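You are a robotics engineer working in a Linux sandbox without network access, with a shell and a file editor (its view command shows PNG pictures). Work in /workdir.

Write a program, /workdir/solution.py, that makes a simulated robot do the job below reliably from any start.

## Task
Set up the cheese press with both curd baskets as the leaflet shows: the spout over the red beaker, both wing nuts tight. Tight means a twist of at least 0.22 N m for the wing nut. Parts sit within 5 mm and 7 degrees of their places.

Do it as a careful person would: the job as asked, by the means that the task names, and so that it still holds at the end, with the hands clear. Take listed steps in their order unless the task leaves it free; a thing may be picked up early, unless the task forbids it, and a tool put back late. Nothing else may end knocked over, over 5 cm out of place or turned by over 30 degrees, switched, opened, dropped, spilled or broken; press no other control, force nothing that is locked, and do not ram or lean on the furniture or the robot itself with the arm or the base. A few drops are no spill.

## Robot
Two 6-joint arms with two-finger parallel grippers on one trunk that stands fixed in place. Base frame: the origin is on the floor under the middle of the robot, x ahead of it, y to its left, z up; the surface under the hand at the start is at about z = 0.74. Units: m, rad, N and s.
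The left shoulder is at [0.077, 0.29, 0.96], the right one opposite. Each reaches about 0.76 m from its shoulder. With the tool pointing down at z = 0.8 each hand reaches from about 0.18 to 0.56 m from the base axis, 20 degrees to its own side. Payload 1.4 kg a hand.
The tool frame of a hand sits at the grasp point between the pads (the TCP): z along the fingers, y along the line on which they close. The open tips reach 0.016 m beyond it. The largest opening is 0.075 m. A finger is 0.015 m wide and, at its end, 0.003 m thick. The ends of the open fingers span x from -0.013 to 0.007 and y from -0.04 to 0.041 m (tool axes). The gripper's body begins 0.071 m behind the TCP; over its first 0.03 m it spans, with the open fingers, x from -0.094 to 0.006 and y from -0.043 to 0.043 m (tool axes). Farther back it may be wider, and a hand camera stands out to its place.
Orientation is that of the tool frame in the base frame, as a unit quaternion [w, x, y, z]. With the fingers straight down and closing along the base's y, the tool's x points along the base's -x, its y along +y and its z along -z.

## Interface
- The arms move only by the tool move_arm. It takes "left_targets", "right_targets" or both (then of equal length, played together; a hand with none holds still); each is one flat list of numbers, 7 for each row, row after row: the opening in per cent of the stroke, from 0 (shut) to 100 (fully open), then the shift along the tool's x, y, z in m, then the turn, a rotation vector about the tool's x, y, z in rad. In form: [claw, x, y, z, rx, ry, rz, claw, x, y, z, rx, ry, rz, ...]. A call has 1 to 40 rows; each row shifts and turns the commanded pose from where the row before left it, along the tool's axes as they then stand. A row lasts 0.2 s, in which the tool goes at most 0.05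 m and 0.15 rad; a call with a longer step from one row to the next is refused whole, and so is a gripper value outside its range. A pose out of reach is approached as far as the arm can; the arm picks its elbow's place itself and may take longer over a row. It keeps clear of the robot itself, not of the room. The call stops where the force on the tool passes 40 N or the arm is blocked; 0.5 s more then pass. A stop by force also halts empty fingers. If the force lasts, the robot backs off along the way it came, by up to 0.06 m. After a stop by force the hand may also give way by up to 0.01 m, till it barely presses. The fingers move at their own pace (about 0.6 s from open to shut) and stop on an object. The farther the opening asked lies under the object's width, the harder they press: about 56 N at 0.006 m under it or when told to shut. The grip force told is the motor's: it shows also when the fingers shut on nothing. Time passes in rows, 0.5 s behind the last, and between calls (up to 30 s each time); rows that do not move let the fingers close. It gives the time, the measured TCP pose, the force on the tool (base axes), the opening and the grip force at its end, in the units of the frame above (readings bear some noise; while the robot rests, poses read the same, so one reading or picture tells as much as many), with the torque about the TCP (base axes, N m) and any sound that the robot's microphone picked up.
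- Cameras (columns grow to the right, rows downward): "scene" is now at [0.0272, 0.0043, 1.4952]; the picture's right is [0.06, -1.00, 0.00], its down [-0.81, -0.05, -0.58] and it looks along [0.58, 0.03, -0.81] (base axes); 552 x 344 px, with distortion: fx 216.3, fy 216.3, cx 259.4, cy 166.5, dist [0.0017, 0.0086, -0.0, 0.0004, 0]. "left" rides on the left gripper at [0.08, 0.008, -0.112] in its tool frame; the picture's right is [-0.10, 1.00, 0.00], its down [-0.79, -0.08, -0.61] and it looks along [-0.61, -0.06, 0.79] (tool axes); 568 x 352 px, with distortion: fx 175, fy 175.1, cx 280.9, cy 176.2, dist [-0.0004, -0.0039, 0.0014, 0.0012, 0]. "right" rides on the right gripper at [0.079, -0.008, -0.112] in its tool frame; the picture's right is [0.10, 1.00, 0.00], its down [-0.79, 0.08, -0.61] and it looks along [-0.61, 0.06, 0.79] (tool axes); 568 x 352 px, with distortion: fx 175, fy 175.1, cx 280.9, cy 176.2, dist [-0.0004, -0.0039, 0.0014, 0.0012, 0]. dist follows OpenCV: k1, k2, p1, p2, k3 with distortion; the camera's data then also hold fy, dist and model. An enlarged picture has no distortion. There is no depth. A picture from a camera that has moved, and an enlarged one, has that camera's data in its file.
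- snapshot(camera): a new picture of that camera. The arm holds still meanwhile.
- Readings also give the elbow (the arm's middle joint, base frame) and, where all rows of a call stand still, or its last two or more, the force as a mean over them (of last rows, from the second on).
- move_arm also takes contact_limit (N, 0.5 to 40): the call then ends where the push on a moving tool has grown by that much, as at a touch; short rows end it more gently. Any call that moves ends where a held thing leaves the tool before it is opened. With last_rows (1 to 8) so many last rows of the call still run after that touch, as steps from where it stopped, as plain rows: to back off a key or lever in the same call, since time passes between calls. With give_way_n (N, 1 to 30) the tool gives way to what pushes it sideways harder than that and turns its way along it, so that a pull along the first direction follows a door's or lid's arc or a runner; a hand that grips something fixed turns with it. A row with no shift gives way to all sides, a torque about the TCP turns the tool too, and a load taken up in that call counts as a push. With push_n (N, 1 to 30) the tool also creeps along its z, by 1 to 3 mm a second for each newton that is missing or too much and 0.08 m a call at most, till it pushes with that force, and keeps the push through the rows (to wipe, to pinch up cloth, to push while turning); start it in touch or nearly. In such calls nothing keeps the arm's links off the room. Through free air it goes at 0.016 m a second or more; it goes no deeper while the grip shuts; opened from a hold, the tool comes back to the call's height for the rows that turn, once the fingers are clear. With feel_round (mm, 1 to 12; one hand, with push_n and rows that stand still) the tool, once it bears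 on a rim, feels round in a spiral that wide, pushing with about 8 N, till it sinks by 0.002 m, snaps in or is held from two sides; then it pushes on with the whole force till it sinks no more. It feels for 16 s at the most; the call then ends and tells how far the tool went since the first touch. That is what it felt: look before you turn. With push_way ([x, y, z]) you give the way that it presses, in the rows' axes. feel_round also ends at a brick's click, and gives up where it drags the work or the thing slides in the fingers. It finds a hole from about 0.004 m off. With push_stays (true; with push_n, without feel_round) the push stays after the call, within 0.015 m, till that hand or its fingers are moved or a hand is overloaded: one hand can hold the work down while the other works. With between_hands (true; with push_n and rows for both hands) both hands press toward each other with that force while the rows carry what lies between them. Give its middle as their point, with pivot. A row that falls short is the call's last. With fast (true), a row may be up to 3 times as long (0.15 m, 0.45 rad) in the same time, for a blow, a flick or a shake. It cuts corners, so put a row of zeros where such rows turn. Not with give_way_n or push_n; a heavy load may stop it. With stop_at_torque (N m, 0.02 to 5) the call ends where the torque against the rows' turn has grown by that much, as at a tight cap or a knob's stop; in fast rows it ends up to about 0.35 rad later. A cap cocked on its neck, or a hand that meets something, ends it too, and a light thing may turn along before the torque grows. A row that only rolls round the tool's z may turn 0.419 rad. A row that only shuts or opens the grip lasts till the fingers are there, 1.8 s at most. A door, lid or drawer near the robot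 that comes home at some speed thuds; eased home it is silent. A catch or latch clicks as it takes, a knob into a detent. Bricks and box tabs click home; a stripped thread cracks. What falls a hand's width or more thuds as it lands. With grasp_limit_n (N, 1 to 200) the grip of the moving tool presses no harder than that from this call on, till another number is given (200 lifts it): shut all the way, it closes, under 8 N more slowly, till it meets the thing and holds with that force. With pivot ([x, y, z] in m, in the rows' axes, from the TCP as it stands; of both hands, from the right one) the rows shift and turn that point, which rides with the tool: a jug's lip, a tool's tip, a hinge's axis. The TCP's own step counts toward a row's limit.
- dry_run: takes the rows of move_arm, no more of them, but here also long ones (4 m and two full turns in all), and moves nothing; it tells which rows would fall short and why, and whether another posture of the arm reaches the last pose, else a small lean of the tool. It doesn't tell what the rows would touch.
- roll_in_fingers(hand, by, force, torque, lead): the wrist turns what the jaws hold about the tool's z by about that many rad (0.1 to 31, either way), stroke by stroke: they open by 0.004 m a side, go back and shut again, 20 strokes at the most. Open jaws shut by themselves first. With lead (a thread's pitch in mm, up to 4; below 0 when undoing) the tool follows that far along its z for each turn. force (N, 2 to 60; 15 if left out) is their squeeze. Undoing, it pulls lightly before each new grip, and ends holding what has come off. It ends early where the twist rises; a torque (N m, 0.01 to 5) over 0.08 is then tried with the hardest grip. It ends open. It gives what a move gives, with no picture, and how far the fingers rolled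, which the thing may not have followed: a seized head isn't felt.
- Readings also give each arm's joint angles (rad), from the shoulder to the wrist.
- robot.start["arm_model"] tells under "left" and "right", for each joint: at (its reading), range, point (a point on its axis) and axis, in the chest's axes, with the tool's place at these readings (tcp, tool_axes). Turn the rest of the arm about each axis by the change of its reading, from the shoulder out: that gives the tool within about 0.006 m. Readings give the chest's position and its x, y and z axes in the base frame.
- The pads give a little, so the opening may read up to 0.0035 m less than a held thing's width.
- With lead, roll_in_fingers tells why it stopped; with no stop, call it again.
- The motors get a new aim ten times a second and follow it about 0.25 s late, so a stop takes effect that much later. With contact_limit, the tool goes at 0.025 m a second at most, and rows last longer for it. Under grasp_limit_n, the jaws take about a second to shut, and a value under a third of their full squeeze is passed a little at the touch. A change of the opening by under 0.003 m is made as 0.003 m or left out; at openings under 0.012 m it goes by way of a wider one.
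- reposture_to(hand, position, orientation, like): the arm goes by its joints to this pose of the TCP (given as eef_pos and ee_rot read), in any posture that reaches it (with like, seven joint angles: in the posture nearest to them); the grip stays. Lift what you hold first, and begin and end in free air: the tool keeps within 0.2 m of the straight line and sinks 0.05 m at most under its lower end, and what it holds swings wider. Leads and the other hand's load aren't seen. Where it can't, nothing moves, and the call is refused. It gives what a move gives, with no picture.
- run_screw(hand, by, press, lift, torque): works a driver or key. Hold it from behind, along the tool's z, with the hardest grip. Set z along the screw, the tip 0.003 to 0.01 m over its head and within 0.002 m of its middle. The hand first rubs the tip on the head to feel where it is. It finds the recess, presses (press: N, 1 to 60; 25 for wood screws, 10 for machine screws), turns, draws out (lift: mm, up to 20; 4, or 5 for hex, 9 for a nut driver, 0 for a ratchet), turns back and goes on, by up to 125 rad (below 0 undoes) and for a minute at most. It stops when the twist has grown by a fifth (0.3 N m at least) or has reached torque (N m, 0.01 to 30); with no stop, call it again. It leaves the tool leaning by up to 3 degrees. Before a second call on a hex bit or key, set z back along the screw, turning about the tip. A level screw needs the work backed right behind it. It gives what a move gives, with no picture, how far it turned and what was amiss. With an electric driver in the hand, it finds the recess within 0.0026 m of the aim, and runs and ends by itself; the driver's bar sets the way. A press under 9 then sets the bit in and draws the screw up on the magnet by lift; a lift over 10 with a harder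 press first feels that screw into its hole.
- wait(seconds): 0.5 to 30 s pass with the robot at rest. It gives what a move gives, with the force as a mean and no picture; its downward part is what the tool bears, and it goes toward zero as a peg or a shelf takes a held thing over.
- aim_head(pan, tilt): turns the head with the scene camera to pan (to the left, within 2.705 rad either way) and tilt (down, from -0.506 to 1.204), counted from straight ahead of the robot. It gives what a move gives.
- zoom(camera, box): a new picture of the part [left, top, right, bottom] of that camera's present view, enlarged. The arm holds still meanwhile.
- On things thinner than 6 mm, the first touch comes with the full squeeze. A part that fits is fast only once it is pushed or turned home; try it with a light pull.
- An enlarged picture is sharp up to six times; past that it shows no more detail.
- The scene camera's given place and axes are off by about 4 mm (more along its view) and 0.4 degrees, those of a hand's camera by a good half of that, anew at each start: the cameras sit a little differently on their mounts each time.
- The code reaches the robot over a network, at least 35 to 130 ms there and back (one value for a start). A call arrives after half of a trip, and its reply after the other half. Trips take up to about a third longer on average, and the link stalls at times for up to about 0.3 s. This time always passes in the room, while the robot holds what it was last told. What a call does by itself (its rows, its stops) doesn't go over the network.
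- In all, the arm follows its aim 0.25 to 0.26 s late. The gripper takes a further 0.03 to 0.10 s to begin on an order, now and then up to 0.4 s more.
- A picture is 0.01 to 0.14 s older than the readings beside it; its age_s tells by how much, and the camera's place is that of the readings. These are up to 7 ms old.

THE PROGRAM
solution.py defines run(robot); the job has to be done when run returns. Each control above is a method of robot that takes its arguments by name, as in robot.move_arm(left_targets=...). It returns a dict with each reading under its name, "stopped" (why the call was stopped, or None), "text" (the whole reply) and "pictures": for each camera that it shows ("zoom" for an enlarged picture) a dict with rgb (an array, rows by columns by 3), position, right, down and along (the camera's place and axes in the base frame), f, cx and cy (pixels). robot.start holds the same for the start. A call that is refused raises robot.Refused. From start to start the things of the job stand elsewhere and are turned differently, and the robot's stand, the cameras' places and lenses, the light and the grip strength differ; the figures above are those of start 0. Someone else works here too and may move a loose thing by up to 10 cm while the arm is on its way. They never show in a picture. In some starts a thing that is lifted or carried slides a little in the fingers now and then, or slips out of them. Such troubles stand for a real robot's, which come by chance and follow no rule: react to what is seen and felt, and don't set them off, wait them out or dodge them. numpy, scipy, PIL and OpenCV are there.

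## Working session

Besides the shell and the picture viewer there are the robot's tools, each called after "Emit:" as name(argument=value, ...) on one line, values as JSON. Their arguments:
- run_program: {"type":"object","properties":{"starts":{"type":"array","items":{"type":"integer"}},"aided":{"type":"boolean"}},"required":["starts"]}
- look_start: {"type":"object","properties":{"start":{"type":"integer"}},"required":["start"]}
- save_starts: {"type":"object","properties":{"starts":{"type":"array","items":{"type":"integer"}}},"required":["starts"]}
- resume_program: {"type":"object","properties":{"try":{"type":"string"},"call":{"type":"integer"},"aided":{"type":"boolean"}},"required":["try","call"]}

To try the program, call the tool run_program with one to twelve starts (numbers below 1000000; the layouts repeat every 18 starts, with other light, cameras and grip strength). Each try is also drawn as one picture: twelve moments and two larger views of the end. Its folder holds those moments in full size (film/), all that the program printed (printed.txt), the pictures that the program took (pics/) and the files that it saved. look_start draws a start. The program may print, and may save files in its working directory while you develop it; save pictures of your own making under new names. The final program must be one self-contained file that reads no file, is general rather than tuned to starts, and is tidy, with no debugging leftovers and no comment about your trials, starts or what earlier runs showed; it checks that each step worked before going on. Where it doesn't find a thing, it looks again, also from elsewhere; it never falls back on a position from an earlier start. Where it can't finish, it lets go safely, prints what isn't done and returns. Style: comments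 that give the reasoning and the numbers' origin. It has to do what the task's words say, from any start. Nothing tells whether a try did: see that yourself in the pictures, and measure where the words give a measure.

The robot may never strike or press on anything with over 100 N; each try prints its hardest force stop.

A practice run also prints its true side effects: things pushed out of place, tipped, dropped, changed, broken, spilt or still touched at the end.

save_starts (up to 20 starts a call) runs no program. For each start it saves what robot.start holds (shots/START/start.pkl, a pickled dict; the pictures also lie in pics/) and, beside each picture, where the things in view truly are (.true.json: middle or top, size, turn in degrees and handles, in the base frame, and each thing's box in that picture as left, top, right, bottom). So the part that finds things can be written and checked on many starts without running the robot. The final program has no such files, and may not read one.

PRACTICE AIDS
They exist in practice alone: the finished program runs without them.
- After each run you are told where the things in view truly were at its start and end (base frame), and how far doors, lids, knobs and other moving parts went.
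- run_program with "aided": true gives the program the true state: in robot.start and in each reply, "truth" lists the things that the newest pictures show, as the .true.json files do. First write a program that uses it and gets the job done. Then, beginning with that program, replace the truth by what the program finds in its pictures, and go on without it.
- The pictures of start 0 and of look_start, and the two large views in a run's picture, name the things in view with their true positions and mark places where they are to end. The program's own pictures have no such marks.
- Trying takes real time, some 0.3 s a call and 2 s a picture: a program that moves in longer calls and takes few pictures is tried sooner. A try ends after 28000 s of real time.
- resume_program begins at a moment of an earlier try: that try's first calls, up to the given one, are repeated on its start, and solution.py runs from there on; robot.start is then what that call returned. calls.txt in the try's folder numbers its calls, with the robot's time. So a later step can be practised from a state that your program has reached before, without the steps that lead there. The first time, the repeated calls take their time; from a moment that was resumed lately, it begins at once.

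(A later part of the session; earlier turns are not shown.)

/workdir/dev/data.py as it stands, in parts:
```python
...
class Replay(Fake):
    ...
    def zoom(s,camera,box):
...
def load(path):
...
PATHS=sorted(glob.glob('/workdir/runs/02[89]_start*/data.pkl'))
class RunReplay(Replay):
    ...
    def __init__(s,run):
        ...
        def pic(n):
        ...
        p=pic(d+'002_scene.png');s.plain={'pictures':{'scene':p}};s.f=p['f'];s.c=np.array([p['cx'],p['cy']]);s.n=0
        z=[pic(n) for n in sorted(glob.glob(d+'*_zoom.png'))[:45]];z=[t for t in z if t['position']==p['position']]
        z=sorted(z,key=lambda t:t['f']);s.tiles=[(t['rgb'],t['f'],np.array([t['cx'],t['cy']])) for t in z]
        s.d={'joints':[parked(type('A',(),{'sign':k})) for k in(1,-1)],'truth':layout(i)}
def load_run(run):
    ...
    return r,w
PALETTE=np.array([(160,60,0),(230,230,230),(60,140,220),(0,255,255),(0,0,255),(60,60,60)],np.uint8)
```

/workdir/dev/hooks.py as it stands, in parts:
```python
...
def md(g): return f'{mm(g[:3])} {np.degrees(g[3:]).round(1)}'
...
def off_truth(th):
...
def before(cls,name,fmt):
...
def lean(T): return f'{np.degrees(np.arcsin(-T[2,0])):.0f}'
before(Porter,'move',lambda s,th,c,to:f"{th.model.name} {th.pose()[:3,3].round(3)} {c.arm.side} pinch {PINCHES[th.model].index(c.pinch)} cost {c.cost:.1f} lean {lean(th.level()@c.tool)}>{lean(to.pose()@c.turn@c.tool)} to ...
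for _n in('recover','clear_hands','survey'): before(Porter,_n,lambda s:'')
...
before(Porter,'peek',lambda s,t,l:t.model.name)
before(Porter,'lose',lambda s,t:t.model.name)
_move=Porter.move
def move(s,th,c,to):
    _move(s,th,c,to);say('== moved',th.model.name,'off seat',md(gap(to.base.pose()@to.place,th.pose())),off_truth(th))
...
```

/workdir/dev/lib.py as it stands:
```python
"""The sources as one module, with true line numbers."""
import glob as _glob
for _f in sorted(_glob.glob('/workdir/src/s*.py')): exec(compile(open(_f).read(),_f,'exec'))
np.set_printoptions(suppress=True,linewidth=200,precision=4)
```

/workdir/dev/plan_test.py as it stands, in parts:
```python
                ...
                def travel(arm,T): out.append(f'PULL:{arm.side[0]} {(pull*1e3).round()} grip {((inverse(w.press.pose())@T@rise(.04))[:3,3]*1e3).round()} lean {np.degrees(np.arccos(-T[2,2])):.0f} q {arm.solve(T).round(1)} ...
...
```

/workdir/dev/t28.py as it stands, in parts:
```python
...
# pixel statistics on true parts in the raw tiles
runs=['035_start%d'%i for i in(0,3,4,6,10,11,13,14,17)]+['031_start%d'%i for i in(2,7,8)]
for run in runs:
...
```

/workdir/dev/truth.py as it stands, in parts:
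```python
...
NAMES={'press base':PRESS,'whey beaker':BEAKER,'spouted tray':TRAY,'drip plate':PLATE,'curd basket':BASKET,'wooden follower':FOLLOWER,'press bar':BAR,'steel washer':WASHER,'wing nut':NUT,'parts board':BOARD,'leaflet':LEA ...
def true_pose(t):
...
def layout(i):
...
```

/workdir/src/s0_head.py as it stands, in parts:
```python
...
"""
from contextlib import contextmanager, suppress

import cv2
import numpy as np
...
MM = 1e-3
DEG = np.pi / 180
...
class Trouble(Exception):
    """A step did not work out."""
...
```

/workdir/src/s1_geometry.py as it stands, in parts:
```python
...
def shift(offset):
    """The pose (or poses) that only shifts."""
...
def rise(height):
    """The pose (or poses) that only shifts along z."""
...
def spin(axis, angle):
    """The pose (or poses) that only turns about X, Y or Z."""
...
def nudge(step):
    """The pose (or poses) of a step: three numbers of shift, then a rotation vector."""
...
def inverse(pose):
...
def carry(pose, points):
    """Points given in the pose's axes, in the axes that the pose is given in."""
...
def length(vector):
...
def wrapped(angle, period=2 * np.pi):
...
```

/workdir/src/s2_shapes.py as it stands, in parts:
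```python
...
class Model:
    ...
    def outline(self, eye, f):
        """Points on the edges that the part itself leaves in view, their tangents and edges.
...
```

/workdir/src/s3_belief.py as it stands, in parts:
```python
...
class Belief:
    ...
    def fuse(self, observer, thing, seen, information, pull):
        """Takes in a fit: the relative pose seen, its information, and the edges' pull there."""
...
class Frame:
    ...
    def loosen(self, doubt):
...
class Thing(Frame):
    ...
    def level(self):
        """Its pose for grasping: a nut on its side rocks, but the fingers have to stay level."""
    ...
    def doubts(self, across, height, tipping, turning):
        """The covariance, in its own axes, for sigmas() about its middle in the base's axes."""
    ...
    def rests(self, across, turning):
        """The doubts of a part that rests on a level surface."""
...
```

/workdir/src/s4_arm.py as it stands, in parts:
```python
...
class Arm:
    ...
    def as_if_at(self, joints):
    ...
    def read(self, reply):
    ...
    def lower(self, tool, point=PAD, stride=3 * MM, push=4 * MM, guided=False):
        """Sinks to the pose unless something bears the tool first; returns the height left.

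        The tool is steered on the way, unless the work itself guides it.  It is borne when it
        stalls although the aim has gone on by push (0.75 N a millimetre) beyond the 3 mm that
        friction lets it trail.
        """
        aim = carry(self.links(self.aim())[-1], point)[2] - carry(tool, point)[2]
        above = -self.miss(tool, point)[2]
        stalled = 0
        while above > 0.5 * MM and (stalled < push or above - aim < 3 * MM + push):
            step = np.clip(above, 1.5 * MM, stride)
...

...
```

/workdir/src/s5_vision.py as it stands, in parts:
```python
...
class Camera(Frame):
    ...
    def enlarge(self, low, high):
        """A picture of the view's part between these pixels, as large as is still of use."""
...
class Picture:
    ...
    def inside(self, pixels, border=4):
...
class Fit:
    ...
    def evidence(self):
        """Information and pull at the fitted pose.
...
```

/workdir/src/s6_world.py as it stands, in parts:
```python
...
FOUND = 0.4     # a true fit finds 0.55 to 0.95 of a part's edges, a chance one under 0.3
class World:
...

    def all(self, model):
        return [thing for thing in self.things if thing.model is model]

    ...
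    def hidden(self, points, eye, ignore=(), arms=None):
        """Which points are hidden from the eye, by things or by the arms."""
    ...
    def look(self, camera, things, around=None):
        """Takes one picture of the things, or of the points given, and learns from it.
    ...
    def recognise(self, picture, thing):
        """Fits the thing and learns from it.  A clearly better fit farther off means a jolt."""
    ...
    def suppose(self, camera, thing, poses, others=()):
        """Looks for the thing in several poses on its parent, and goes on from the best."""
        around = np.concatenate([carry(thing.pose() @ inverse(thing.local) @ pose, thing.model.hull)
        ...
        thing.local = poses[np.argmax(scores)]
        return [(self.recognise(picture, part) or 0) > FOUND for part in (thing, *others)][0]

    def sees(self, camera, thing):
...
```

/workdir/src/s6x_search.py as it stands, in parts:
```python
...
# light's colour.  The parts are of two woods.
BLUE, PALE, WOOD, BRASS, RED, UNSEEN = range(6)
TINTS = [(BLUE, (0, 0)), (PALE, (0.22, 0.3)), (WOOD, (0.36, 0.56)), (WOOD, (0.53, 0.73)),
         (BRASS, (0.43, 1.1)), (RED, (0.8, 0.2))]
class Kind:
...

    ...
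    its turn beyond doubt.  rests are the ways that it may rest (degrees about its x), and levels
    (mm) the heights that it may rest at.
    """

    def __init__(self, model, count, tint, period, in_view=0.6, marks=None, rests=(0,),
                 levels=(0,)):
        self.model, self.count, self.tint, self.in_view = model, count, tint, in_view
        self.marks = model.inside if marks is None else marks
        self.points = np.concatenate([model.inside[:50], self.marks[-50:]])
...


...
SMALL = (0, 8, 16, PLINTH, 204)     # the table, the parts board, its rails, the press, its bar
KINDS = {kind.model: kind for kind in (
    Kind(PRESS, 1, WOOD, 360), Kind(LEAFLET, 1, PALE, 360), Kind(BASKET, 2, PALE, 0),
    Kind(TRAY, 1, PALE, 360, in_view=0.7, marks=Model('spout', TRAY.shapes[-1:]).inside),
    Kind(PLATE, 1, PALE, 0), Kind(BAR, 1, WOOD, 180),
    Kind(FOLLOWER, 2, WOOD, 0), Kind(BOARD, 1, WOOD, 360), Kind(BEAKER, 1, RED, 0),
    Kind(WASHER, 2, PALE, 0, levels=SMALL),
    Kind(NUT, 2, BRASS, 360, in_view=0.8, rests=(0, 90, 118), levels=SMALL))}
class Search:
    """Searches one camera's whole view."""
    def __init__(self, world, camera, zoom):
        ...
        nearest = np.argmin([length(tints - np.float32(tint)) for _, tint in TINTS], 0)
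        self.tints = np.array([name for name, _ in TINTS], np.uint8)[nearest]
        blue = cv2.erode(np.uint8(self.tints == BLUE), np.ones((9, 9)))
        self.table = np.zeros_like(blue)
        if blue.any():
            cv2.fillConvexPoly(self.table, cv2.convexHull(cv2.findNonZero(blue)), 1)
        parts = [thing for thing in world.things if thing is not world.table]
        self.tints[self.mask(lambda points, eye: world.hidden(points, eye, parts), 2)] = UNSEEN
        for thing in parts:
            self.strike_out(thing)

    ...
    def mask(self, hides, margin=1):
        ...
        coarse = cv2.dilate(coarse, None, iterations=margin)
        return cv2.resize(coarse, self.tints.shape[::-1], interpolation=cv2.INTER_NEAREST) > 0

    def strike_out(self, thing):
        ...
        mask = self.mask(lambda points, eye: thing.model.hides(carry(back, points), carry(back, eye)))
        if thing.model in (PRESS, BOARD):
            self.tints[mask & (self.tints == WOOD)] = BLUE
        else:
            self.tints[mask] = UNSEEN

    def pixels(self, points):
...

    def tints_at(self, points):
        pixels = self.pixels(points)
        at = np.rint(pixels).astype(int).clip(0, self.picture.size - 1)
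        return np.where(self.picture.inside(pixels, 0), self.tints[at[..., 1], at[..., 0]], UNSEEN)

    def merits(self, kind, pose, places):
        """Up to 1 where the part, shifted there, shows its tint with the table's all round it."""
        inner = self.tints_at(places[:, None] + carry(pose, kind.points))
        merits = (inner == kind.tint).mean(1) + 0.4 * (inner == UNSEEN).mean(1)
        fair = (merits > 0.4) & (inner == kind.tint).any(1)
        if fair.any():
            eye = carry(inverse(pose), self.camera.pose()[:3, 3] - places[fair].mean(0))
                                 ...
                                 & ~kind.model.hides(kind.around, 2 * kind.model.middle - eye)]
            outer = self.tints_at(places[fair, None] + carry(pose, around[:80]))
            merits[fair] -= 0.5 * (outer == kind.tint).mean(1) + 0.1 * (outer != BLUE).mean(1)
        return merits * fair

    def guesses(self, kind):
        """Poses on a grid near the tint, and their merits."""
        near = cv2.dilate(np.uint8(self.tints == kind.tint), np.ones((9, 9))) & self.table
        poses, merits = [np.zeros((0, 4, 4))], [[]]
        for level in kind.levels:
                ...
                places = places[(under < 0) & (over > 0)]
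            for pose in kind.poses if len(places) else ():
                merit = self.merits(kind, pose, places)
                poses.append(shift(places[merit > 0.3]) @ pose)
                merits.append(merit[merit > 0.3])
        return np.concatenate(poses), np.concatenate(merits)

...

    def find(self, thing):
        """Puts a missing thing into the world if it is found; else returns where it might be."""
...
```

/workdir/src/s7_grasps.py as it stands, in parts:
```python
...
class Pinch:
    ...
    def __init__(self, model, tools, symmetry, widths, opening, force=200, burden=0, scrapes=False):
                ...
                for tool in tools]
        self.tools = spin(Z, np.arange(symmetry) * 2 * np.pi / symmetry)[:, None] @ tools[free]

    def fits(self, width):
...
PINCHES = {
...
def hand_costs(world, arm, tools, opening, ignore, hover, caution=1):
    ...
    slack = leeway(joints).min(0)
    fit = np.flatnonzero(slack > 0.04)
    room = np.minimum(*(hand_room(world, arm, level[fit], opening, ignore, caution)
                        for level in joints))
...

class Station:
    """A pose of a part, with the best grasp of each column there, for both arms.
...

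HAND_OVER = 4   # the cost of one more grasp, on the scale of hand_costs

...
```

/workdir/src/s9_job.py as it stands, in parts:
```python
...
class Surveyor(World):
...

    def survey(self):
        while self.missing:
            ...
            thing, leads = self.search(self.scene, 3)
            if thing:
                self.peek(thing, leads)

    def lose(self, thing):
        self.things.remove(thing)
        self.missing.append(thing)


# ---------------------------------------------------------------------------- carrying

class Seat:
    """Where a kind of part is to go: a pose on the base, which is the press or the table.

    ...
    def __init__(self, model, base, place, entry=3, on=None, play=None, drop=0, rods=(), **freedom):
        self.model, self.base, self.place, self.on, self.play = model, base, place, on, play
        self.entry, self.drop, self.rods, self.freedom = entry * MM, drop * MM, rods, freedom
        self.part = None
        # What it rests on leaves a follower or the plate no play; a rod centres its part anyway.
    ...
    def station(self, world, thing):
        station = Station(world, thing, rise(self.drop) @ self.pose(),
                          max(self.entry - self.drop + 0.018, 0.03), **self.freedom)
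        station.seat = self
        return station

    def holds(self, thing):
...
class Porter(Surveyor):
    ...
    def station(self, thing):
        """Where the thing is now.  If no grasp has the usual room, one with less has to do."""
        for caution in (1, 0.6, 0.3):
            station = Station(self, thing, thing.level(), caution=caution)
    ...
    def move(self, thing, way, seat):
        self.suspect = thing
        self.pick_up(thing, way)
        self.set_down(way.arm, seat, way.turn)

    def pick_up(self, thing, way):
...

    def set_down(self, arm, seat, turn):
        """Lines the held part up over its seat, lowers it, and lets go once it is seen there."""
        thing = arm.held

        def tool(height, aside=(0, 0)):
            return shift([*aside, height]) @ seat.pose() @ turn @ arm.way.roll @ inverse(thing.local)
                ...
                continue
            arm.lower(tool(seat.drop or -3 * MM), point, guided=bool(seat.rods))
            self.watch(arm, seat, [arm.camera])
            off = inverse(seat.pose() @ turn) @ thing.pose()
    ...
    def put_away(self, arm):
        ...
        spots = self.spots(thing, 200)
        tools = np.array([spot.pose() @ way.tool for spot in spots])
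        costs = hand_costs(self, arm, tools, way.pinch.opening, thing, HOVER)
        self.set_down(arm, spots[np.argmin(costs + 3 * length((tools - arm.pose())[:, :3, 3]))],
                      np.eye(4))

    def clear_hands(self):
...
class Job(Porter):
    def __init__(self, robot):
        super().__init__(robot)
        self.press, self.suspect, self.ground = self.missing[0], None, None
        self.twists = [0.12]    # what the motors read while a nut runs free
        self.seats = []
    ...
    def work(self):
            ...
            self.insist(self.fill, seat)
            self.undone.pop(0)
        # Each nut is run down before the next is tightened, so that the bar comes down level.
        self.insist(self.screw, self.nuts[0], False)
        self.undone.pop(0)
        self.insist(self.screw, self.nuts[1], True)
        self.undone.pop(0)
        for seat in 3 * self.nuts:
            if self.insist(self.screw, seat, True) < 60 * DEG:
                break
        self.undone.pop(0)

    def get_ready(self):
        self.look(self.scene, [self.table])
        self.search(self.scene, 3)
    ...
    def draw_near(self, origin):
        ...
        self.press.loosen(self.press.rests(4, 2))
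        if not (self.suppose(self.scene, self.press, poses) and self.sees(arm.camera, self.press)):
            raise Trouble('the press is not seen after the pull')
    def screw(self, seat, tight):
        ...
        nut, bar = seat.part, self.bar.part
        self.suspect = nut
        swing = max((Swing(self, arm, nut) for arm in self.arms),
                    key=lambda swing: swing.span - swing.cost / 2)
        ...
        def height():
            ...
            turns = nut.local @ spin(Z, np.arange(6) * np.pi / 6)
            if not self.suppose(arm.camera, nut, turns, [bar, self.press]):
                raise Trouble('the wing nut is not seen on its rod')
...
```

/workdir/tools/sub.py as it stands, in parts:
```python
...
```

```bash
cd /workdir && cp -r src /tmp/src_035 && python - <<'E'
import sys;sys.path.insert(0,'tools')
from sub import *
sub('s6x_search.py',
("BLUE, PALE, WOOD, BRASS, RED, UNSEEN = range(6)","BLUE, PALE, WOOD, BRASS, RED, UNSEEN = 1, 2, 4, 8, 16, 32   # bits, as a pixel may have two"),
("""    (mm) the heights that it may rest at.
""","""    (mm) the heights that it may rest at.  A rival is a part that could pass for it.
"""),
("""                 levels=(0,)):
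        self.model, self.count, self.tint, self.in_view = model, count, tint, in_view
""","""                 levels=(0,), rival=None):
        self.model, self.count, self.tint, self.in_view = model, count, tint, in_view
        self.rival, self.small = rival, int(len(levels) > 1)
"""),
("Kind(BAR, 1, WOOD, 180),","Kind(BAR, 1, WOOD, 180, rival=BOARD),"),
("""        self.tints = np.array([name for name, _ in TINTS], np.uint8)[nearest]
        blue = cv2.erode(np.uint8(self.tints == BLUE), np.ones((9, 9)))
""","""        tints = np.array([name for name, _ in TINTS], np.uint8)[nearest]
        # Glare washes a tint out, so there it may also be the next richer one.
        glare = (self.picture.smooth.max(-1) > 240) & (tints & (PALE | WOOD) > 0)
        tints[glare] |= tints[glare] << 1
        blue = cv2.erode(np.uint8(tints == BLUE), np.ones((9, 9)))
"""),
("""        self.tints[self.mask(lambda points, eye: world.hidden(points, eye, parts), 2)] = UNSEEN
""","""        tints[self.mask(lambda points, eye: world.hidden(points, eye, parts), 2)] = UNSEEN
        self.tints = tints, tints.copy()    # for the large parts and for the small ones
"""),
("cv2.resize(coarse, self.tints.shape[::-1], interpolation","cv2.resize(coarse, self.table.shape[::-1], interpolation"),
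("""        if thing.model in (PRESS, BOARD):
            self.tints[mask & (self.tints == WOOD)] = BLUE
        else:
            self.tints[mask] = UNSEEN
""","""        large, small = self.tints
        large[mask] = UNSEEN
        if thing.model in (PRESS, BOARD, BAR):
            small[mask & (small == WOOD)] = BLUE
        else:
            small[mask] = UNSEEN
"""),
("""    def tints_at(self, points):
        pixels = self.pixels(points)
        at = np.rint(pixels).astype(int).clip(0, self.picture.size - 1)
        return np.where(self.picture.inside(pixels, 0), self.tints[at[..., 1], at[..., 0]], UNSEEN)
""","""    def tints_at(self, kind, points):
        \"\"\"The tints that the points show, and which of them are the kind's own.\"\"\"
        pixels = self.pixels(points)
        x, y = np.moveaxis(np.rint(pixels).astype(int).clip(0, self.picture.size - 1), -1, 0)
        tints = np.where(self.picture.inside(pixels, 0), self.tints[kind.small][y, x], UNSEEN)
        return tints, tints & kind.tint > 0
"""),
("""        inner = self.tints_at(places[:, None] + carry(pose, kind.points))
        merits = (inner == kind.tint).mean(1) + 0.4 * (inner == UNSEEN).mean(1)
        fair = (merits > 0.4) & (inner == kind.tint).any(1)
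""","""        tints, own = self.tints_at(kind, places[:, None] + carry(pose, kind.points))
        merits = own.mean(1) + 0.4 * (tints == UNSEEN).mean(1)
        fair = (merits > 0.4) & own.any(1)
"""),
("""            outer = self.tints_at(places[fair, None] + carry(pose, around[:80]))
            merits[fair] -= 0.5 * (outer == kind.tint).mean(1) + 0.1 * (outer != BLUE).mean(1)
""","""            tints, own = self.tints_at(kind, places[fair, None] + carry(pose, around[:80]))
            merits[fair] -= 0.5 * own.mean(1) + 0.1 * (tints != BLUE).mean(1)
"""),
("""        near = cv2.dilate(np.uint8(self.tints == kind.tint), np.ones((9, 9))) & self.table
""","""        near = cv2.dilate(self.tints[kind.small] & kind.tint, np.ones((9, 9))) * self.table
"""),
("""            for pose in kind.poses if len(places) else ():
                merit = self.merits(kind, pose, places)
                poses.append(shift(places[merit > 0.3]) @ pose)
                merits.append(merit[merit > 0.3])
""","""            for some, pose in product(np.array_split(places, len(places) // 2000 + 1), kind.poses):
                merit = self.merits(kind, pose, some)
                poses.append(shift(some[merit > 0.4]) @ pose)
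                merits.append(merit[merit > 0.4])
"""))
cut('s6x_search.py',"    def find(self, thing):",None,'''    def suppose(self, thing, pose):
        thing.put(None, pose, np.zeros((6, 6)))
        thing.loosen(thing.rests(KINDS[thing.model].spacing / MM + 1, 9))

    def trial(self, thing, picture, pose):
        """Fits the thing near the pose.  Returns the fit's worth, whether it is proof, and more."""
        kind = KINDS[thing.model]
        self.suppose(thing, pose)
        fit = self.world.fit(picture, thing)
        if not fit:
            return 0, False, pose, None
        seen = self.camera.pose() @ fit.pose
        worth = fit.score + self.merits(kind, seen, np.zeros((1, 3)))[0]
        tints, own = self.tints_at(kind, carry(seen, kind.marks))
        # True finds reach 1.35 to 1.95 in edges and tints together, others 1.15.
        return worth, (fit.score > FOUND + 0.1 and worth > 1.2 and own.mean() > 0.5
                       and np.mean(tints != UNSEEN) > kind.in_view), pose, fit

    def find(self, thing):
        """Puts a missing thing into the world if it is found; else returns where it might be."""
        world, kind, trials = self.world, KINDS[thing.model], []
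        leads = self.leads(kind)
        for poses in leads:
            pixels = self.camera.pixels(carry(poses[0], kind.model.hull * 1.3))
            picture = self.camera.enlarge(pixels.min(0) - 4, pixels.max(0) + 4)
            rivals = [self.trial(rival, picture, poses[0] @ spin(Z, turn * DEG))[0]
                      for rival in world.missing if rival.model is kind.rival
                      for turn in (90, 270)]
            trials += [trial for trial in (self.trial(thing, picture, pose) for pose in poses)
                       if trial[0] > max(rivals, default=0)]
        _, proved, pose, fit = max(trials, key=lambda trial: trial[0], default=[False] * 4)
        if not proved:
            return [poses[0, :3, 3] for poses in leads]
        self.suppose(thing, pose)
        thing.loosen(thing.rests(30, 30))
        world.belief.fuse(self.camera, thing, fit.pose, *fit.evidence())
        world.regain(thing)
        self.strike_out(thing)
        return []
''')
sub('s0_head.py',("from contextlib import contextmanager, suppress\n","from contextlib import contextmanager, suppress\nfrom itertools import product\n"))
sub('s6_world.py',("""    def all(self, model):""","""    def lose(self, thing):
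        self.things.remove(thing)
        self.missing.append(thing)

    def regain(self, thing):
        self.missing.remove(thing)
        self.things.append(thing)

    def all(self, model):"""),
('''        """Looks for the thing in several poses on its parent, and goes on from the best."""''','''        """Looks for the thing in several poses on its parent; returns the best one's score."""'''),
("        return [(self.recognise(picture, part) or 0) > FOUND for part in (thing, *others)][0]","        return [self.recognise(picture, part) or 0 for part in (thing, *others)][0]"))
sub('s9_job.py',("""
    def lose(self, thing):
        self.things.remove(thing)
        self.missing.append(thing)
""",""),
("if not (self.suppose(self.scene, self.press, poses) and self.sees(arm.camera, self.press)):","if self.suppose(self.scene, self.press, poses) < FOUND or not self.sees(arm.camera, self.press):"),
("if not self.suppose(arm.camera, nut, turns, [bar, self.press]):","if self.suppose(arm.camera, nut, turns, [bar, self.press]) < FOUND:"))
sub('s4_arm.py',("""        stalls although the aim has gone on by push (0.75 N a millimetre) beyond the 3 mm that
        friction lets it trail.
""","""        stalls although the aim has gone on by push (0.75 N a millimetre) beyond the 3 mm that
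        friction lets it trail.  From rest, friction may hold it for 8 mm more.
"""),("        stalled = 0\n","        stalled = 0 if guided else -8 * MM\n"))
E
cd dev && python - <<'E'
import re
s=open('data.py').read()
s=s.replace("""z=[pic(n) for n in sorted(glob.glob(d+'*_zoom.png'))[:45]];z=[t for t in z if t['position']==p['position']]
        z=sorted(z,key=lambda t:t['f']);s.tiles=[(t['rgb'],t['f'],np.array([t['cx'],t['cy']])) for t in z]""",
"""z=[pic(n) for n in sorted(glob.glob(d+'*_zoom.png'))[1:40]];z=[t for t in z if t['position']==p['position']]
        s.all=[(t['rgb'],t['f'],np.array([t['cx'],t['cy']])) for t in z];s.tiles=s.all[:9]""")
s=s.replace("PALETTE=np.array([(160,60,0),(230,230,230),(60,140,220),(0,255,255),(0,0,255),(60,60,60)],np.uint8)","""PALETTE=np.zeros((64,3),np.uint8);PALETTE[[1,2,4,8,16,32,6,12]]=[(160,60,0),(230,230,230),(60,140,220),(0,255,255),(0,0,255),(60,60,60),(200,200,255),(0,200,120)]""")
open('data.py','w').write(s)
E
cat > t17.py <<'E'
from data import *
import time,sys,resource
RUNS=['035_start%d'%i for i in(0,3,4,6,10,11,13,14,17)]+['031_start%d'%i for i in(2,7,8)]+['030_start1']+PATHS
_t=Search.trial
def trial(s,th,pic,pose):
    r=_t(s,th,pic,pose)
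    if r[3]: s.trials.append((r[0],r[1],s.camera.pose()@r[3].pose,th.model))
    return r
Search.trial=trial
for k in sys.argv[1:]:
    p=RUNS[int(k)];r,w=load(p) if p.endswith('pkl') else load_run(p);t0=time.time();s=Search(w,w.scene,3);out=[];name=p.split('start')[1].split('/')[0]
    for th in list(w.missing):
        s.trials=[];m=th.model;t1=time.time();left=s.find(th);T=[true_pose(t)[1] for t in r.d['truth'] if NAMES[t['name']] is m];err=''
        def wrong(P):
            if not T: return ''
            g=min([gap(x,P) for x in T],key=lambda g:length(g[:3]));a=0 if m.round else wrapped(length(g[3:]),np.pi if m in(BAR,NUT) else 2*np.pi)
            return f'E{length(g[:3])*1e3:.0f}/{a/DEG:.0f}' if length(g[:3])>(.04 if m is LEAFLET else .02) or abs(a)>.12 else ''
        own=[t for t in s.trials if t[3] is m];good=[t for t in own if not wrong(t[2])];bad=[t for t in own if wrong(t[2])];riv=[t for t in s.trials if t[3] is not m]
        def f(ts):
            if not ts: return '-'
            t=max(ts,key=lambda t:t[0]);return f'{t[0]*100:.0f}'+'p'*bool(t[1])
        out.append(m.name[:3]+f(good)+'/'+f(bad)+(str([round(t[0]*100) for t in riv]) if riv else '')+('!MISS%d'%len(left) if th in w.missing else wrong(th.pose()))+(f'({time.time()-t1:.0f}s)' if time.time()-t1>4 else ''))
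    print(name,' '.join(out),'%.0fs'%(time.time()-t0),resource.getrusage(0).ru_maxrss//1024,flush=True)
    cv2.imwrite(f'/tmp/tint{name}.png',PALETTE[s.tints[1]]//(2-s.table[...,None]))
E
cat ../tools/both.sh; cd .. && time tools/both.sh dev/t17.py "0 1 2 3 4 5 6 7 8 9" "10 11 12 13 14 15 16 17 18 19 20"
```

```text
#!/bin/bash
# both.sh script "args A" "args B"
cd /workdir; export OMP_NUM_THREADS=1 OPENBLAS_NUM_THREADS=1
timeout 570 python $1 $2 > /tmp/a.txt 2>&1 &
timeout 570 python $1 $3 > /tmp/b.txt 2>&1
wait; cat /tmp/a.txt /tmp/b.txt
0 pre175p/135 lea145p/- bas180p/128 bas171p/128 tra158/134!MISS2 dri144p/174pE193/0 bar190p/-[141, 135] fol174p/76 fol169p/74 par143p/141p bea122/-!MISS1 was190p/- was178p/88 win153p/129(13s) win-/105!MISS4(13s) 38s 355
3 pre-/-!MISS0 lea-/-!MISS0 bas-/-!MISS0 bas-/-!MISS0 tra-/-!MISS0 dri-/-!MISS0 bar-/-!MISS0 fol-/-!MISS0 fol-/-!MISS0 par-/-!MISS0 bea-/-!MISS0 was-/-!MISS0 was-/-!MISS0 win-/-!MISS0 win-/-!MISS0 1s 450
4 pre178p/143(5s) lea157p/-(6s) bas182p/131 bas182p/131 tra173p/131(9s) dri152p/- bar176p/147p[138, 128, 157, 161, 101, 105, 69, 69] fol177p/84 fol175p/83 par161p/159p bea177p/85 was176p/93(4s) was174p/94(4s) win151p/134p(5s) win146p/135p(5s) 51s 589
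6 pre178p/130p lea163p/- bas169p/123 bas162p/122 tra161p/131 dri148p/- bar169p/109[137, 132, 152, 162] fol177p/65 fol172p/65 par166p/156p bea178p/- was173p/95 was169p/95 win144p/141p(15s) win-/108!MISS4(15s) 44s 589
10 pre172p/123p lea124p/157pE105/179 bas185p/121 bas183p/120 tra-/131!MISS2 dri160p/165pE317/0 bar177p/100[121, 108, 157, 167] fol175p/93 fol173p/91 par168p/158p bea186p/- was182p/95 was173p/98 win156p/138(7s) win-/101!MISS4(7s) 26s 589
11 pre179p/139 lea163p/- bas166p/131 bas154p/131 tra173p/133 dri151p/- bar190p/111[126, 121, 157, 167] fol170p/89 fol169p/89 par168p/156p bea176p/- was176p/- was161p/- win149p/127(18s) win148p/117(18s) 48s 589
13 pre169p/145 lea156p/- bas183p/106 bas183p/115 tra169p/122 dri144p/- bar167p/105[119, 115, 159, 166] fol179p/90 fol170p/89 par167p/156p bea179p/- was170p/80 was162p/84 win154p/132 win153p/104 13s 589
14 pre171p/125p lea165p/- bas182p/120 bas181p/129 tra177p/132 dri165p/- bar192p/107[126, 129, 151, 158] fol177p/88 fol176p/88 par156p/152p bea176p/- was191p/90 was185p/89 win151p/137p(17s) win149p/136p(17s) 46s 589
17 pre175p/128p lea119/158pE113/180 bas189p/122 bas184p/122 tra173p/143p dri171p/- bar190p/102[126, 120, 160, 163] fol179p/80 fol175p/79 par163p/161p bea167p/- was192p/- was186p/- win163p/124(14s) win-/93!MISS4(15s) 41s 603
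2 pre-/-!MISS0 lea107/-!MISS3 bas-/-!MISS0 bas-/-!MISS0 tra-/75!MISS4 dri-/-!MISS0 bar-/-!MISS0 fol-/-!MISS0 fol-/-!MISS0 par-/-!MISS0 bea-/-!MISS0 was-/-!MISS0 was-/-!MISS0 win-/-!MISS0 win-/-!MISS0 4s 608
7 pre175p/129p(5s) lea138p/-(4s) bas178p/111 bas176p/114 tra159p/125(7s) dri147p/91 bar192p/114[125, 128, 105, 110, 74, 68, 110, 96] fol172p/92 fol169p/91 par168p/161p bea180p/82 was185p/108 was176p/101 win155p/117(19s) win158p/122(19s) 75s 537
8 pre177p/144 lea159p/- bas183p/128 bas179p/129 tra170p/131 dri157p/- bar189p/-[146, 133] fol173p/- fol171p/- par156p/150p bea174p/- was192p/31 was186p/30 win160p/149p(19s) win146p/149pE4/8(17s) 49s 537
1 pre165p/142 lea161p/- bas180p/124 bas179p/124 tra172p/128 dri145p/- bar190p/99[148, 138, 157, 171] fol171p/90 fol169p/80 par170p/156p bea167p/- was183p/29 was175p/28 win163p/106(18s) win144p/132p(18s) 48s 537
18 pre177p/127p lea145p/- bas183p/125 bas181p/125 tra162/134!MISS2 dri166p/177pE195/0 bar192p/140p[146, 138] fol175p/54 fol170p/55 par146p/- bea113/-!MISS1 was192p/- was179p/84 win156p/131 win151p/115 15s 537
19 pre170p/123p lea160p/- bas189p/114 bas186p/114 tra171p/137 dri172p/- bar193p/112[149, 143, 159, 169] fol178p/88 fol176p/78 par170p/- bea178p/- was189p/- was181p/- win180p/128 win164p/132 14s 537
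20 pre172p/124p(4s) lea168p/-(4s) bas185p/129 bas184p/129 tra155/135!MISS4(6s) dri168p/174pE166/0 bar194p/165p[152, 146, 93, 78, 27, 26, 159, 162] fol173p/89 fol171p/87 par159p/- bea179p/73 was186p/25 was184p/24 win152p/101(15s) win-/107!MISS4(15s) 61s 670
23 pre183p/123p(5s) lea158p/-(5s) bas182p/115 bas180p/118 tra165p/128(6s) dri143p/- bar184p/113[94, 85, 35, 36, 129, 155, 111, 92] fol171p/88 fol169p/89 par165p/- bea179p/71 was177p/65 was161p/65 win145p/116(16s) win144p/104(17s) 65s 699
26 pre177p/133p lea158p/- bas188p/126 bas184p/125 tra163p/142 dri163p/- bar190p/-[151, 153] fol176p/- fol172p/- par158p/- bea182p/- was190p/- was189p/- win162p/152p win153p/151p 14s 699
28 pre175p/128p lea130p/-(5s) bas187p/126 bas186p/129 tra141/140!MISS4(7s) dri172p/174pE316/0 bar173p/113[121, 113, 44, 64, 154, 160, 86, 31] fol176p/88 fol171p/89 par165p/- bea186p/74 was187p/77 was178p/78 win158p/125(6s) win-/87!MISS4(6s) 43s 699
31 pre173p/123p lea135p/- bas186p/103 bas186p/102 tra171p/138 dri158p/99 bar194p/107[149, 143, 161, 170] fol178p/94 fol178p/96 par171p/- bea186p/- was182p/107 was172p/109 win163p/136 win157p/114 20s 699
32 pre171p/126p lea162p/- bas184p/123 bas183p/122 tra178p/133 dri165p/- bar195p/111[132, 136, 148, 161] fol172p/89 fol172p/89 par162p/- bea178p/- was193p/78 was189p/79 win157p/144p win156p/134p 14s 699
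real	7m0.088s
user	12m6.360s
sys	0m5.767s
```

```bash
cd /workdir && python - <<'E'
import sys;sys.path.insert(0,'tools')
from sub import *
sub('dev/data.py',("[1:40]]","[:40]]"),("s.tiles=s.all[:9]","s.tiles=[t for t in s.all if abs(t[1]/s.f-2.96)<.04][:9]"))
sub('s6x_search.py',("""    Kind(FOLLOWER, 2, WOOD, 0), Kind(BOARD, 1, WOOD, 360), Kind(BEAKER, 1, RED, 0),
""","""    Kind(FOLLOWER, 2, WOOD, 0), Kind(BOARD, 1, WOOD, 360, marks=BARE), Kind(BEAKER, 1, RED, 0),
"""),
("KINDS = {kind.model","# Where the washers would show if the board were the other way round.\nBARE = np.concatenate([WASHER.inside[:25] + [0, -y * MM, 0.01] for y in RAILS])\nKINDS = {kind.model"))
sub('dev/t17.py',("    for th in list(w.missing):\n","    for th in list(w.missing)[:int(os.environ.get('N',99))]:\n"),("import time,","import os,time,"))
E
time N=11 tools/both.sh dev/t17.py "0 1 3 4 6 8" "9 10 11 12 13 18"
```

```text
0 pre-/59!MISS2 lea114/-!MISS4 bas180p/129 bas171p/128 tra158/134!MISS4(5s) dri-/173pE190/0 bar-/140p[130, 112, 96, 117, 97, 65, 69, 63]E70/-0 fol173p/74 fol168p/72 par112/124pE59/180 bea121/-!MISS1 18s 356
3 pre-/-!MISS0 lea-/-!MISS0 bas-/-!MISS0 bas-/-!MISS0 tra-/-!MISS0 dri-/-!MISS0 bar-/-!MISS0 fol-/-!MISS0 fol-/-!MISS0 par-/-!MISS0 bea-/-!MISS0 1s 439
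6 pre-/84!MISS4 lea122p/- bas109/87!MISS4 bas109/88!MISS4 tra114/110!MISS4(4s) dri-/93!MISS4 bar171p/90[146, 140, 98, 84, 75, 75, 80, 96] fol176p/90 fol174p/92 par-/109!MISS4 bea-/68!MISS1 19s 445
10 pre-/113!MISS1 lea-/111!MISS4 bas183p/124 bas125/123!MISS4 tra133/139!MISS4(5s) dri-/171pE321/0 bar177p/138p[130, 115, 125, 117] fol176p/91 fol173p/88 par-/125!MISS4 bea-/71!MISS1 18s 474
13 pre-/14!MISS1 lea113/-!MISS4 bas74/83!MISS4 bas74/85!MISS4 tra-/86!MISS4(6s) dri-/98!MISS4 bar166p/-[122, 111] fol179p/- fol171p/- par-/90!MISS1 bea159p/- 15s 500
17 pre-/95!MISS2 lea-/114!MISS4 bas189p/130 bas185p/133 tra171p/140(5s) dri-/74!MISS4 bar189p/145p[135, 130, 126, 119, 91, 92, 111, 153] fol180p/88 fol176p/88 par153p/145p bea170p/- 19s 521
2 pre-/-!MISS0 lea106/-!MISS3 bas-/-!MISS0 bas-/-!MISS0 tra-/74!MISS4 dri-/-!MISS0 bar-/-!MISS0 fol-/-!MISS0 fol-/-!MISS0 par-/-!MISS0 bea-/-!MISS0 4s 337
7 pre-/108!MISS4(4s) lea137p/-(4s) bas179p/97 bas-/92!MISS4 tra-/94!MISS4(6s) dri-/89!MISS4 bar192p/114[127, 134, 83, 72, 106, 107, 96, 97] fol170p/96 fol167p/92 par-/111!MISS4 bea179p/85 26s 484
8 pre-/86!MISS3 lea114/-!MISS4 bas178p/85 bas176p/97 tra-/133pE274/156(5s) dri-/68!MISS4 bar-/83[76, 50, 85, 59, 51, 88, 52, 76]!MISS4 fol173p/49 fol172p/47 par-/132pE76/179 bea175p/- 20s 484
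1 pre-/88!MISS2 lea119/-!MISS4 bas146p/117 bas-/118!MISS4 tra163p/151p(5s) dri-/81!MISS4 bar173p/98[138, 134, 75, 61, 62, 91, 138, 116] fol176p/82 fol171p/80 par114/125pE66/180 bea175p/- 19s 488
18 pre177p/128p lea142p/- bas183p/125 bas182p/127 tra161/136!MISS2 dri166p/175pE193/0 bar192p/148p[147, 142] fol175p/56 fol170p/82 par147p/- bea111/-!MISS1 11s 499
28 pre175p/128p lea134p/- bas187p/129 bas186p/130 tra137/141!MISS4(6s) dri172p/170p bar174p/104[131, 121, 127, 165, 68, 61, 79, 78] fol176p/94 fol171p/88 par172p/- bea187p/- 22s 504
real	1m43.102s
user	3m11.389s
sys	0m1.991s
```

```bash
cd /workdir && python - <<'E'
import json,glob
for r in('035_start3','035_start10'):
    print([(n[-12:-10],round(json.load(open(n))['f']),round(json.load(open(n))['cx']),round(json.load(open(n))['cy'])) for n in sorted(glob.glob(f'runs/{r}/pics/*zoom.json'))[:13]], json.load(open(f'runs/{r}/pics/002_scene.json'))['position'],json.load(open(sorted(glob.glob(f'runs/{r}/pics/*zoom.json'))[0]))['position'],len(glob.glob(f'runs/{r}/pics/*zoom.json')))
E
```

```text
[('11', 711, 245, -152), ('12', 750, 763, 491), ('13', 744, 755, 157), ('14', 751, 763, -177), ('15', 745, 227, 490), ('16', 737, 228, 157), ('17', 745, 227, -176), ('18', 750, -304, 490), ('19', 746, -297, 157), ('20', 750, -304, -176), ('21', 897, 433, 138), ('22', 704, 428, 374), ('24', 511, 452, 326)] [0.0297, 0.0076, 1.4989] [0.0298, 0.0076, 1.4989] 240
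[('11', 709, 245, -171), ('12', 721, 762, 491), ('13', 716, 754, 157), ('14', 722, 762, -177), ('15', 716, 227, 490), ('16', 709, 228, 157), ('17', 716, 227, -176), ('18', 721, -299, 490), ('19', 717, -294, 157), ('20', 721, -299, -175), ('21', 852, 326, -66), ('22', 641, 358, 311), ('24', 456, 353, 250)] [0.0298, 0.0077, 1.499] [0.0298, 0.0077, 1.499] 589
```

```bash
cd /workdir && python - <<'E'
import sys;sys.path.insert(0,'tools')
from sub import *
sub('dev/data.py',("[:40]];z=[t for t in z if t['position']==p['position']]","[1:10]]"),("s.tiles=[t for t in s.all if abs(t[1]/s.f-2.96)<.04][:9]","s.tiles=s.all"))
E
cd dev; python - <<'E'
from truth import *
import re
for i in (0,3,4,6,10,11,13,14,17):
    t=[t for t in layout(i) if t['name']=='leaflet'];l=[x for x in open(f'/workdir/runs/035_start{i}/log.txt') if 'find scene leaflet' in x][0]
    print(i,l[l.index('leaflet'):].strip(),[true_pose(x)[1][:3,3].round(3) for x in t],[(x['yaw'],x['size']) for x in t])
E
cd ..; time N=11 tools/both.sh dev/t17.py "0 1 3 4 6 8" "9 10 11 12 13 18"
```

```text
0 leaflet [0.778 0.221 0.74 ] tilt 1 [] []
3 leaflet [0.869 0.254 0.74 ] tilt 0 [] []
4 leaflet [0.827 0.134 0.739] tilt 1 [] []
6 leaflet [0.876 0.149 0.739] tilt 1 [] []
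10 leaflet [0.785 0.169 0.74 ] tilt 0 [array([0.682, 0.167, 0.74 ])] [(-86.0, [0.42, 0.193, 0.265])]
11 leaflet [0.838 0.071 0.739] tilt 2 [] []
13 leaflet [0.927 0.046 0.739] tilt 1 [] []
14 leaflet [0.791 0.198 0.739] tilt 2 [] []
17 leaflet [0.782 0.12  0.739] tilt 1 [array([0.687, 0.111, 0.74 ])] [(-83.0, [0.42, 0.193, 0.265])]
0 pre175p/135 lea145p/- bas180p/128 bas171p/128 tra158/134!MISS2 dri144p/174pE193/0 bar190p/-[141, 137] fol174p/76 fol169p/74 par146p/132p bea122/-!MISS1 11s 341
3 pre177p/126p lea145p/- bas184p/126 bas184p/126 tra169p/131 dri160p/- bar191p/113[146, 142, 165, 129] fol175p/95 fol173p/90 par166p/145p bea182p/- 11s 428
6 pre178p/130p lea163p/- bas168p/123 bas162p/123 tra161p/129 dri148p/- bar169p/130p[127, 166, 139, 136] fol176p/93 fol172p/65 par170p/142p bea178p/- 13s 432
10 pre172p/122p lea124p/157pE111/180 bas183p/120 bas183p/120 tra-/132!MISS2 dri159p/165pE314/0 bar177p/97[130, 113, 131, 169] fol175p/90 fol172p/92 par172p/142p bea186p/- 11s 438
13 pre169p/120p lea156p/- bas183p/105 bas182p/106 tra169p/122 dri144p/- bar167p/103[122, 115, 134, 173] fol179p/91 fol170p/92 par173p/135 bea179p/- 10s 449
17 pre175p/128p lea117/158pE102/177 bas188p/130 bas184p/131 tra171p/136 dri172p/- bar190p/91[136, 130, 131, 171] fol179p/79 fol175p/80 par171p/141p bea169p/- 11s 457
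2 pre172p/125p lea164p/- bas171p/125 bas163p/126 tra138/137!MISS2 dri166p/172pE174/0 bar186p/104[145, 140, 129, 167] fol169p/91 fol167p/91 par167p/131 bea174p/- 12s 367
7 pre175p/130p(5s) lea139p/-(4s) bas178p/113 bas176p/111 tra159p/130(7s) dri148p/91 bar192p/114[130, 133, 82, 78, 104, 102, 135, 172] fol170p/95 fol169p/92 par174p/149p bea179p/78 30s 540
8 pre177p/126p lea161p/- bas178p/127 bas177p/128 tra161p/127 dri155p/- bar189p/136p[130, 129] fol172p/- fol170p/- par158p/133p bea177p/- 11s 540
1 pre165p/142 lea162p/- bas180p/124 bas179p/124 tra172p/127 dri145p/- bar191p/97[148, 142, 134, 157] fol172p/88 fol170p/82 par155p/136p bea167p/- 12s 540
18 pre177p/127p lea142p/- bas183p/127 bas182p/125 tra159/136!MISS2 dri166p/175pE193/0 bar192p/130p[144, 141] fol175p/55 fol170p/56 par147p/- bea129/-!MISS1 11s 540
28 pre175p/128p lea133p/-(4s) bas187p/129 bas186p/129 tra138/137!MISS4(6s) dri173p/172p bar173p/101[130, 120, 126, 164, 94, 94, 82, 69] fol176p/89 fol171p/90 par171p/- bea186p/- 23s 540
real	1m40.546s
user	2m44.365s
sys	0m2.417s
```

```bash
cd /workdir && python - <<'E'
import sys;sys.path.insert(0,'tools')
from sub import *
cut('s7_grasps.py',"class Station:","HAND_OVER = 4",'''def best_tools(world, arm, thing, pose, tools, opening, hover=HOVER, caution=1, tips=(0,),
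               spins=(0,)):
    """With the part at this pose: the cost of the best entry in each column, and that entry.

    The part may also be tipped about the closing line by any of the tips, and turned about its
    own axis by any of the spins (degrees).
    """
    tips = np.multiply(tips, DEG)[:, None, None]
    tipping = nudge(tips[..., None] * tools[..., :3, 1] @ np.eye(3, 6, 3))
    tools = spin(Z, np.multiply(spins, DEG))[:, None, None, None] @ tipping @ tools
    costs = hand_costs(world, arm, pose @ tools, opening, thing, hover, caution) + 10 * tips ** 2
    costs = costs.reshape(-1, costs.shape[-1])
    best = costs.argmin(0), np.arange(costs.shape[1])
    return costs[best], tools.reshape(*costs.shape, 4, 4)[best]


class Station:
    """A pose of a part, with the best grasp of each column there, for both arms."""

    def __init__(self, world, thing, pose, **freedom):
        self.costs, self.tools = {}, {}
        for key in product(world.arms, PINCHES[thing.model]):
            arm, pinch = key
            costs, self.tools[key] = best_tools(world, arm, thing, pose, pinch.tools, pinch.opening,
                                                **freedom)
            # After a trouble, chance has a say, so that the same grasp is not tried forever.
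            whim = world.troubles * (RANDOM.random() + RANDOM.random(len(costs)) / 2) / 2
            self.costs[key] = costs + pinch.burden / 2 + whim

    def least(self):
        return min(costs.min() for costs in self.costs.values())


class Carry:
    """The cheapest grasp that takes a part from one station to another."""

    def __init__(self, start, end):
        totals = {key: start.costs[key] + end.costs[key] for key in start.costs}
        key = self.arm, self.pinch = min(totals, key=lambda key: totals[key].min())
        column = totals[key].argmin()
        self.cost, self.tool = totals[key][column], start.tools[key][column]


''')
sub('s7_grasps.py',("""        self.tools = spin(Z, np.arange(symmetry) * 2 * np.pi / symmetry)[:, None] @ tools[free]
""","""        self.turns = spin(Z, np.arange(symmetry) * 2 * np.pi / symmetry)[:, None]
        self.tools = self.turns @ tools[free]
"""),
("    fit = np.flatnonzero(slack > 0.04)\n","    fit = np.flatnonzero(slack > 0.04 * caution)\n"))
sub('s9_job.py',
("""        self.entry, self.drop, self.rods, self.freedom = entry * MM, drop * MM, rods, freedom
""","""        self.entry, self.drop, self.rods = entry * MM, drop * MM, rods
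        self.freedom = dict(freedom, hover=max(entry - drop + 18, 30) * MM)
"""),
("""        station = Station(world, thing, rise(self.drop) @ self.pose(),
                          max(self.entry - self.drop + 0.018, 0.03), **self.freedom)
        station.seat = self
        return station
""","""        station = Station(world, thing, rise(self.drop) @ self.pose(), **self.freedom)
        station.seat = self
        return station

    def arrival(self, world, arm):
        \"\"\"The turn with which the held part best arrives, as it has come to lie in the fingers.\"\"\"
        pinch, grasp = arm.way.pinch, arm.way.roll @ inverse(arm.held.local)
        for caution in CAUTIONS:
            cost, tool = best_tools(world, arm, arm.held, rise(self.drop) @ self.pose(),
                                    pinch.turns @ grasp, pinch.opening, caution=caution,
                                    **self.freedom)
            if cost[0] < np.inf:
                return tool[0] @ inverse(grasp)
        raise Trouble(f'the {self.model.name} has slid too far in the fingers')
"""),
("""        \"\"\"Where the thing is now.  If no grasp has the usual room, one with less has to do.\"\"\"
        for caution in (1, 0.6, 0.3):""","""        \"\"\"Where the thing is now.\"\"\"
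        for caution in CAUTIONS:"""),
("""class Seat:""","""CAUTIONS = (1, 0.6, 0.3, 0)     # if no grasp has the usual room, one with less has to do


class Seat:"""),
("""        self.suspect = thing
        self.pick_up(thing, way)
        self.set_down(way.arm, seat, way.turn)
""","""        self.suspect, self.goal = thing, seat
        self.pick_up(thing, way)
        self.set_down(way.arm, seat)
"""),
("""    def set_down(self, arm, seat, turn):""","""    def set_down(self, arm, seat):"""),
("""        thing = arm.held

        def tool(height, aside""","""        thing, turn = arm.held, seat.arrival(self, arm)

        def tool(height, aside"""),
("""            arm.lower(tool(seat.drop or -3 * MM), point, guided=bool(seat.rods))
""","""            with suppress(Slip):    # a nut stays behind where it meets the thread
                arm.lower(tool(seat.drop or -3 * MM), point, guided=bool(seat.rods))
"""),
("""        tools = np.array([spot.pose() @ way.tool for spot in spots])
        costs = hand_costs(self, arm, tools, way.pinch.opening, thing, HOVER)
        self.set_down(arm, spots[np.argmin(costs + 3 * length((tools - arm.pose())[:, :3, 3]))],
                      np.eye(4))
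""","""        tools = np.array([spot.pose() for spot in spots]) @ way.roll @ inverse(thing.local)
        costs = hand_costs(self, arm, tools, way.pinch.opening, thing, HOVER)
        self.set_down(arm, spots[np.argmin(costs + 3 * length((tools - arm.pose())[:, :3, 3]))])
"""),
("""            if thing:
                self.peek(thing, leads)
""","""            if thing and not self.seated(thing):
                self.peek(thing, leads)
"""),
("""    def survey(self):""","""    def seated(self, thing):
        \"\"\"Looks closely whether a missing part has come to sit where it was to go.\"\"\"
        seat = self.goal
        if not (seat and seat.model is thing.model and seat.base is self.press) or seat.part not in (
                None, thing):
            return False
        thing.put(self.press, seat.pose(), np.zeros((6, 6)))

        def in_sight(arm, joints):
            with arm.as_if_at(joints):
                return self.outline(arm.camera, thing)[1]

        views = [(arm, joints) for arm in self.arms for joints in self.viewpoints(
            arm, carry(thing.pose(), thing.model.middle), 0.17 + thing.model.radius, 0.025)]
        if not views:
            return False
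        arm, joints = max(views, key=lambda view: in_sight(*view))
        self.travel(arm, joints)
        self.look(arm.camera, [self.press])
        thing.loosen(thing.doubts(2, 4, 4, 10))
        turns = spin(Z, np.arange(6 if thing.model is NUT else 1) * np.pi / 6)
        if self.suppose(arm.camera, thing, thing.local @ turns) > FOUND + 0.15:
            self.regain(thing)
        return thing in self.things

    def survey(self):"""),
("        self.press, self.suspect, self.ground = self.missing[0], None, None\n","""        self.press, self.ground = self.missing[0], None
        self.suspect = self.goal = None     # the part last handled, and its seat
"""),
("        self.suspect = nut\n","        self.suspect, self.goal = nut, seat\n"),
("""                break
        self.undone.pop(0)
""","""                break
        self.undone.pop(0)
        self.inspect()

    def inspect(self):
        \"\"\"A last look at the beaker and the spout; the stack itself is clamped by now.\"\"\"
        self.clear_hands()
        for seat in self.seats[:2]:
            seat.part.loosen(seat.part.rests(1, 1))
            score, seat.slack = self.look(self.scene, [seat.part])[0], 5 * MM
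            if score is not None and score < FOUND or not seat.holds(seat.part):
                self.undone.append(f'the {seat.model.name} is not seen in its place')
"""))
sub('dev/hooks.py',("lean {lean(th.level()@c.tool)}>{lean(to.pose()@c.turn@c.tool)} to","lean {lean(th.level()@c.tool)} to"),
("before(Porter,'lose',lambda s,t:t.model.name)","before(Porter,'lose',lambda s,t:t.model.name)\nwrap(Porter,'seated',lambda s,r,t:f'{t.model.name} {r} {off_truth(t)}')\nwrap(Seat,'arrival',lambda s,r,w,a:f'lean {lean(s.pose()@r@a.way.roll@inverse(a.held.local))} slid {md(gap(a.way.tool,a.way.roll@inverse(a.held.local)))}')"))
E
cat dev/plan_test.py
```

```text
from truth import *
import time,sys
def world(i):
    w=Job(Fake(i))
    for t in layout(i):
        m,T=true_pose(t);th=[x for x in w.missing if x.model is m][0];th.local=T;w.missing.remove(th);w.things.append(th)
    w.lost,w.missing=w.missing,[]
    w.ground=np.array([t.pose()[:3,3] for t in w.things[1:] if t.model is not LEAFLET])
    for a in w.arms: a.joints=parked(a);a.command=link_poses(a.foot,a.joints)[-1]
    return w
if __name__=='__main__':
  for i in map(int,sys.argv[1:]) if sys.argv[1:] else range(18):
    t0=time.time();w=world(i);out=[];legs=[]
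    def move(th,c,to):
        lean=lambda T:f'{np.degrees(np.arcsin(-T[2,0])):.0f}';m=th.model
        legs.append(f"{c.arm.side[0]}{PINCHES[m].index(c.pinch)}/{c.cost:.1f}/{lean(th.pose()@c.tool)}>{lean(to.pose()@c.turn@c.tool)}");w.c=c.cost
        th.put(to.base,to.pose()@(c.turn if m is not WASHER else np.eye(4)),np.zeros((6,6)))
    w.move=move
    for n in w.all(NUT): w.make_way(n)
    if legs: out.append('ASIDE:'+'+'.join(legs))
    w.nuts.sort(key=lambda seat: -seat.pose()[0, 3])
    for seat in w.seats[:-2]+w.nuts:
        legs=[]
        if seat is w.bar:
            arm,pull=w.pull()
            if pull.any():
                class Stop(Exception): pass
                def travel(arm,T): out.append(f'PULL:{arm.side[0]} {(pull*1e3).round()} grip {((inverse(w.press.pose())@T@rise(.04))[:3,3]*1e3).round()} lean {np.degrees(np.arccos(-T[2,2])):.0f} q {arm.solve(T).round(1)}');raise Stop
                w.travel=travel
                try: w.draw_near(w.press.pose()[:3,3]);out.append('NOPULL')
                except Stop: pass
                w.press.local=shift(pull)@w.press.local
                out.append('free %.0f'%(1e3*w.clearance(carry(w.press.pose(),PRESS.inside)[None],0,[t for t in w.things if t.parent is not w.press and t is not w.press])[0]))
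        try: w.fill(seat)
        except Trouble: legs.append('FAIL')
        if len(legs)>1 or w.c>3 or 'FAIL' in legs: out.append(seat.model.name[:3]+':'+'+'.join(legs))
    for s in w.nuts:
        if s.part:
            s.part.local=s.part.local@rise(-.006)
    for s in w.nuts:
        if s.part: sw=max((Swing(w,a,s.part) for a in w.arms),key=lambda swing:swing.span-swing.cost/2);out.append(f'sw {sw.arm.side[0]}{sw.span/DEG:.0f}')
    print(i,' '.join(out),'%.0fs'%(time.time()-t0),flush=True)
```

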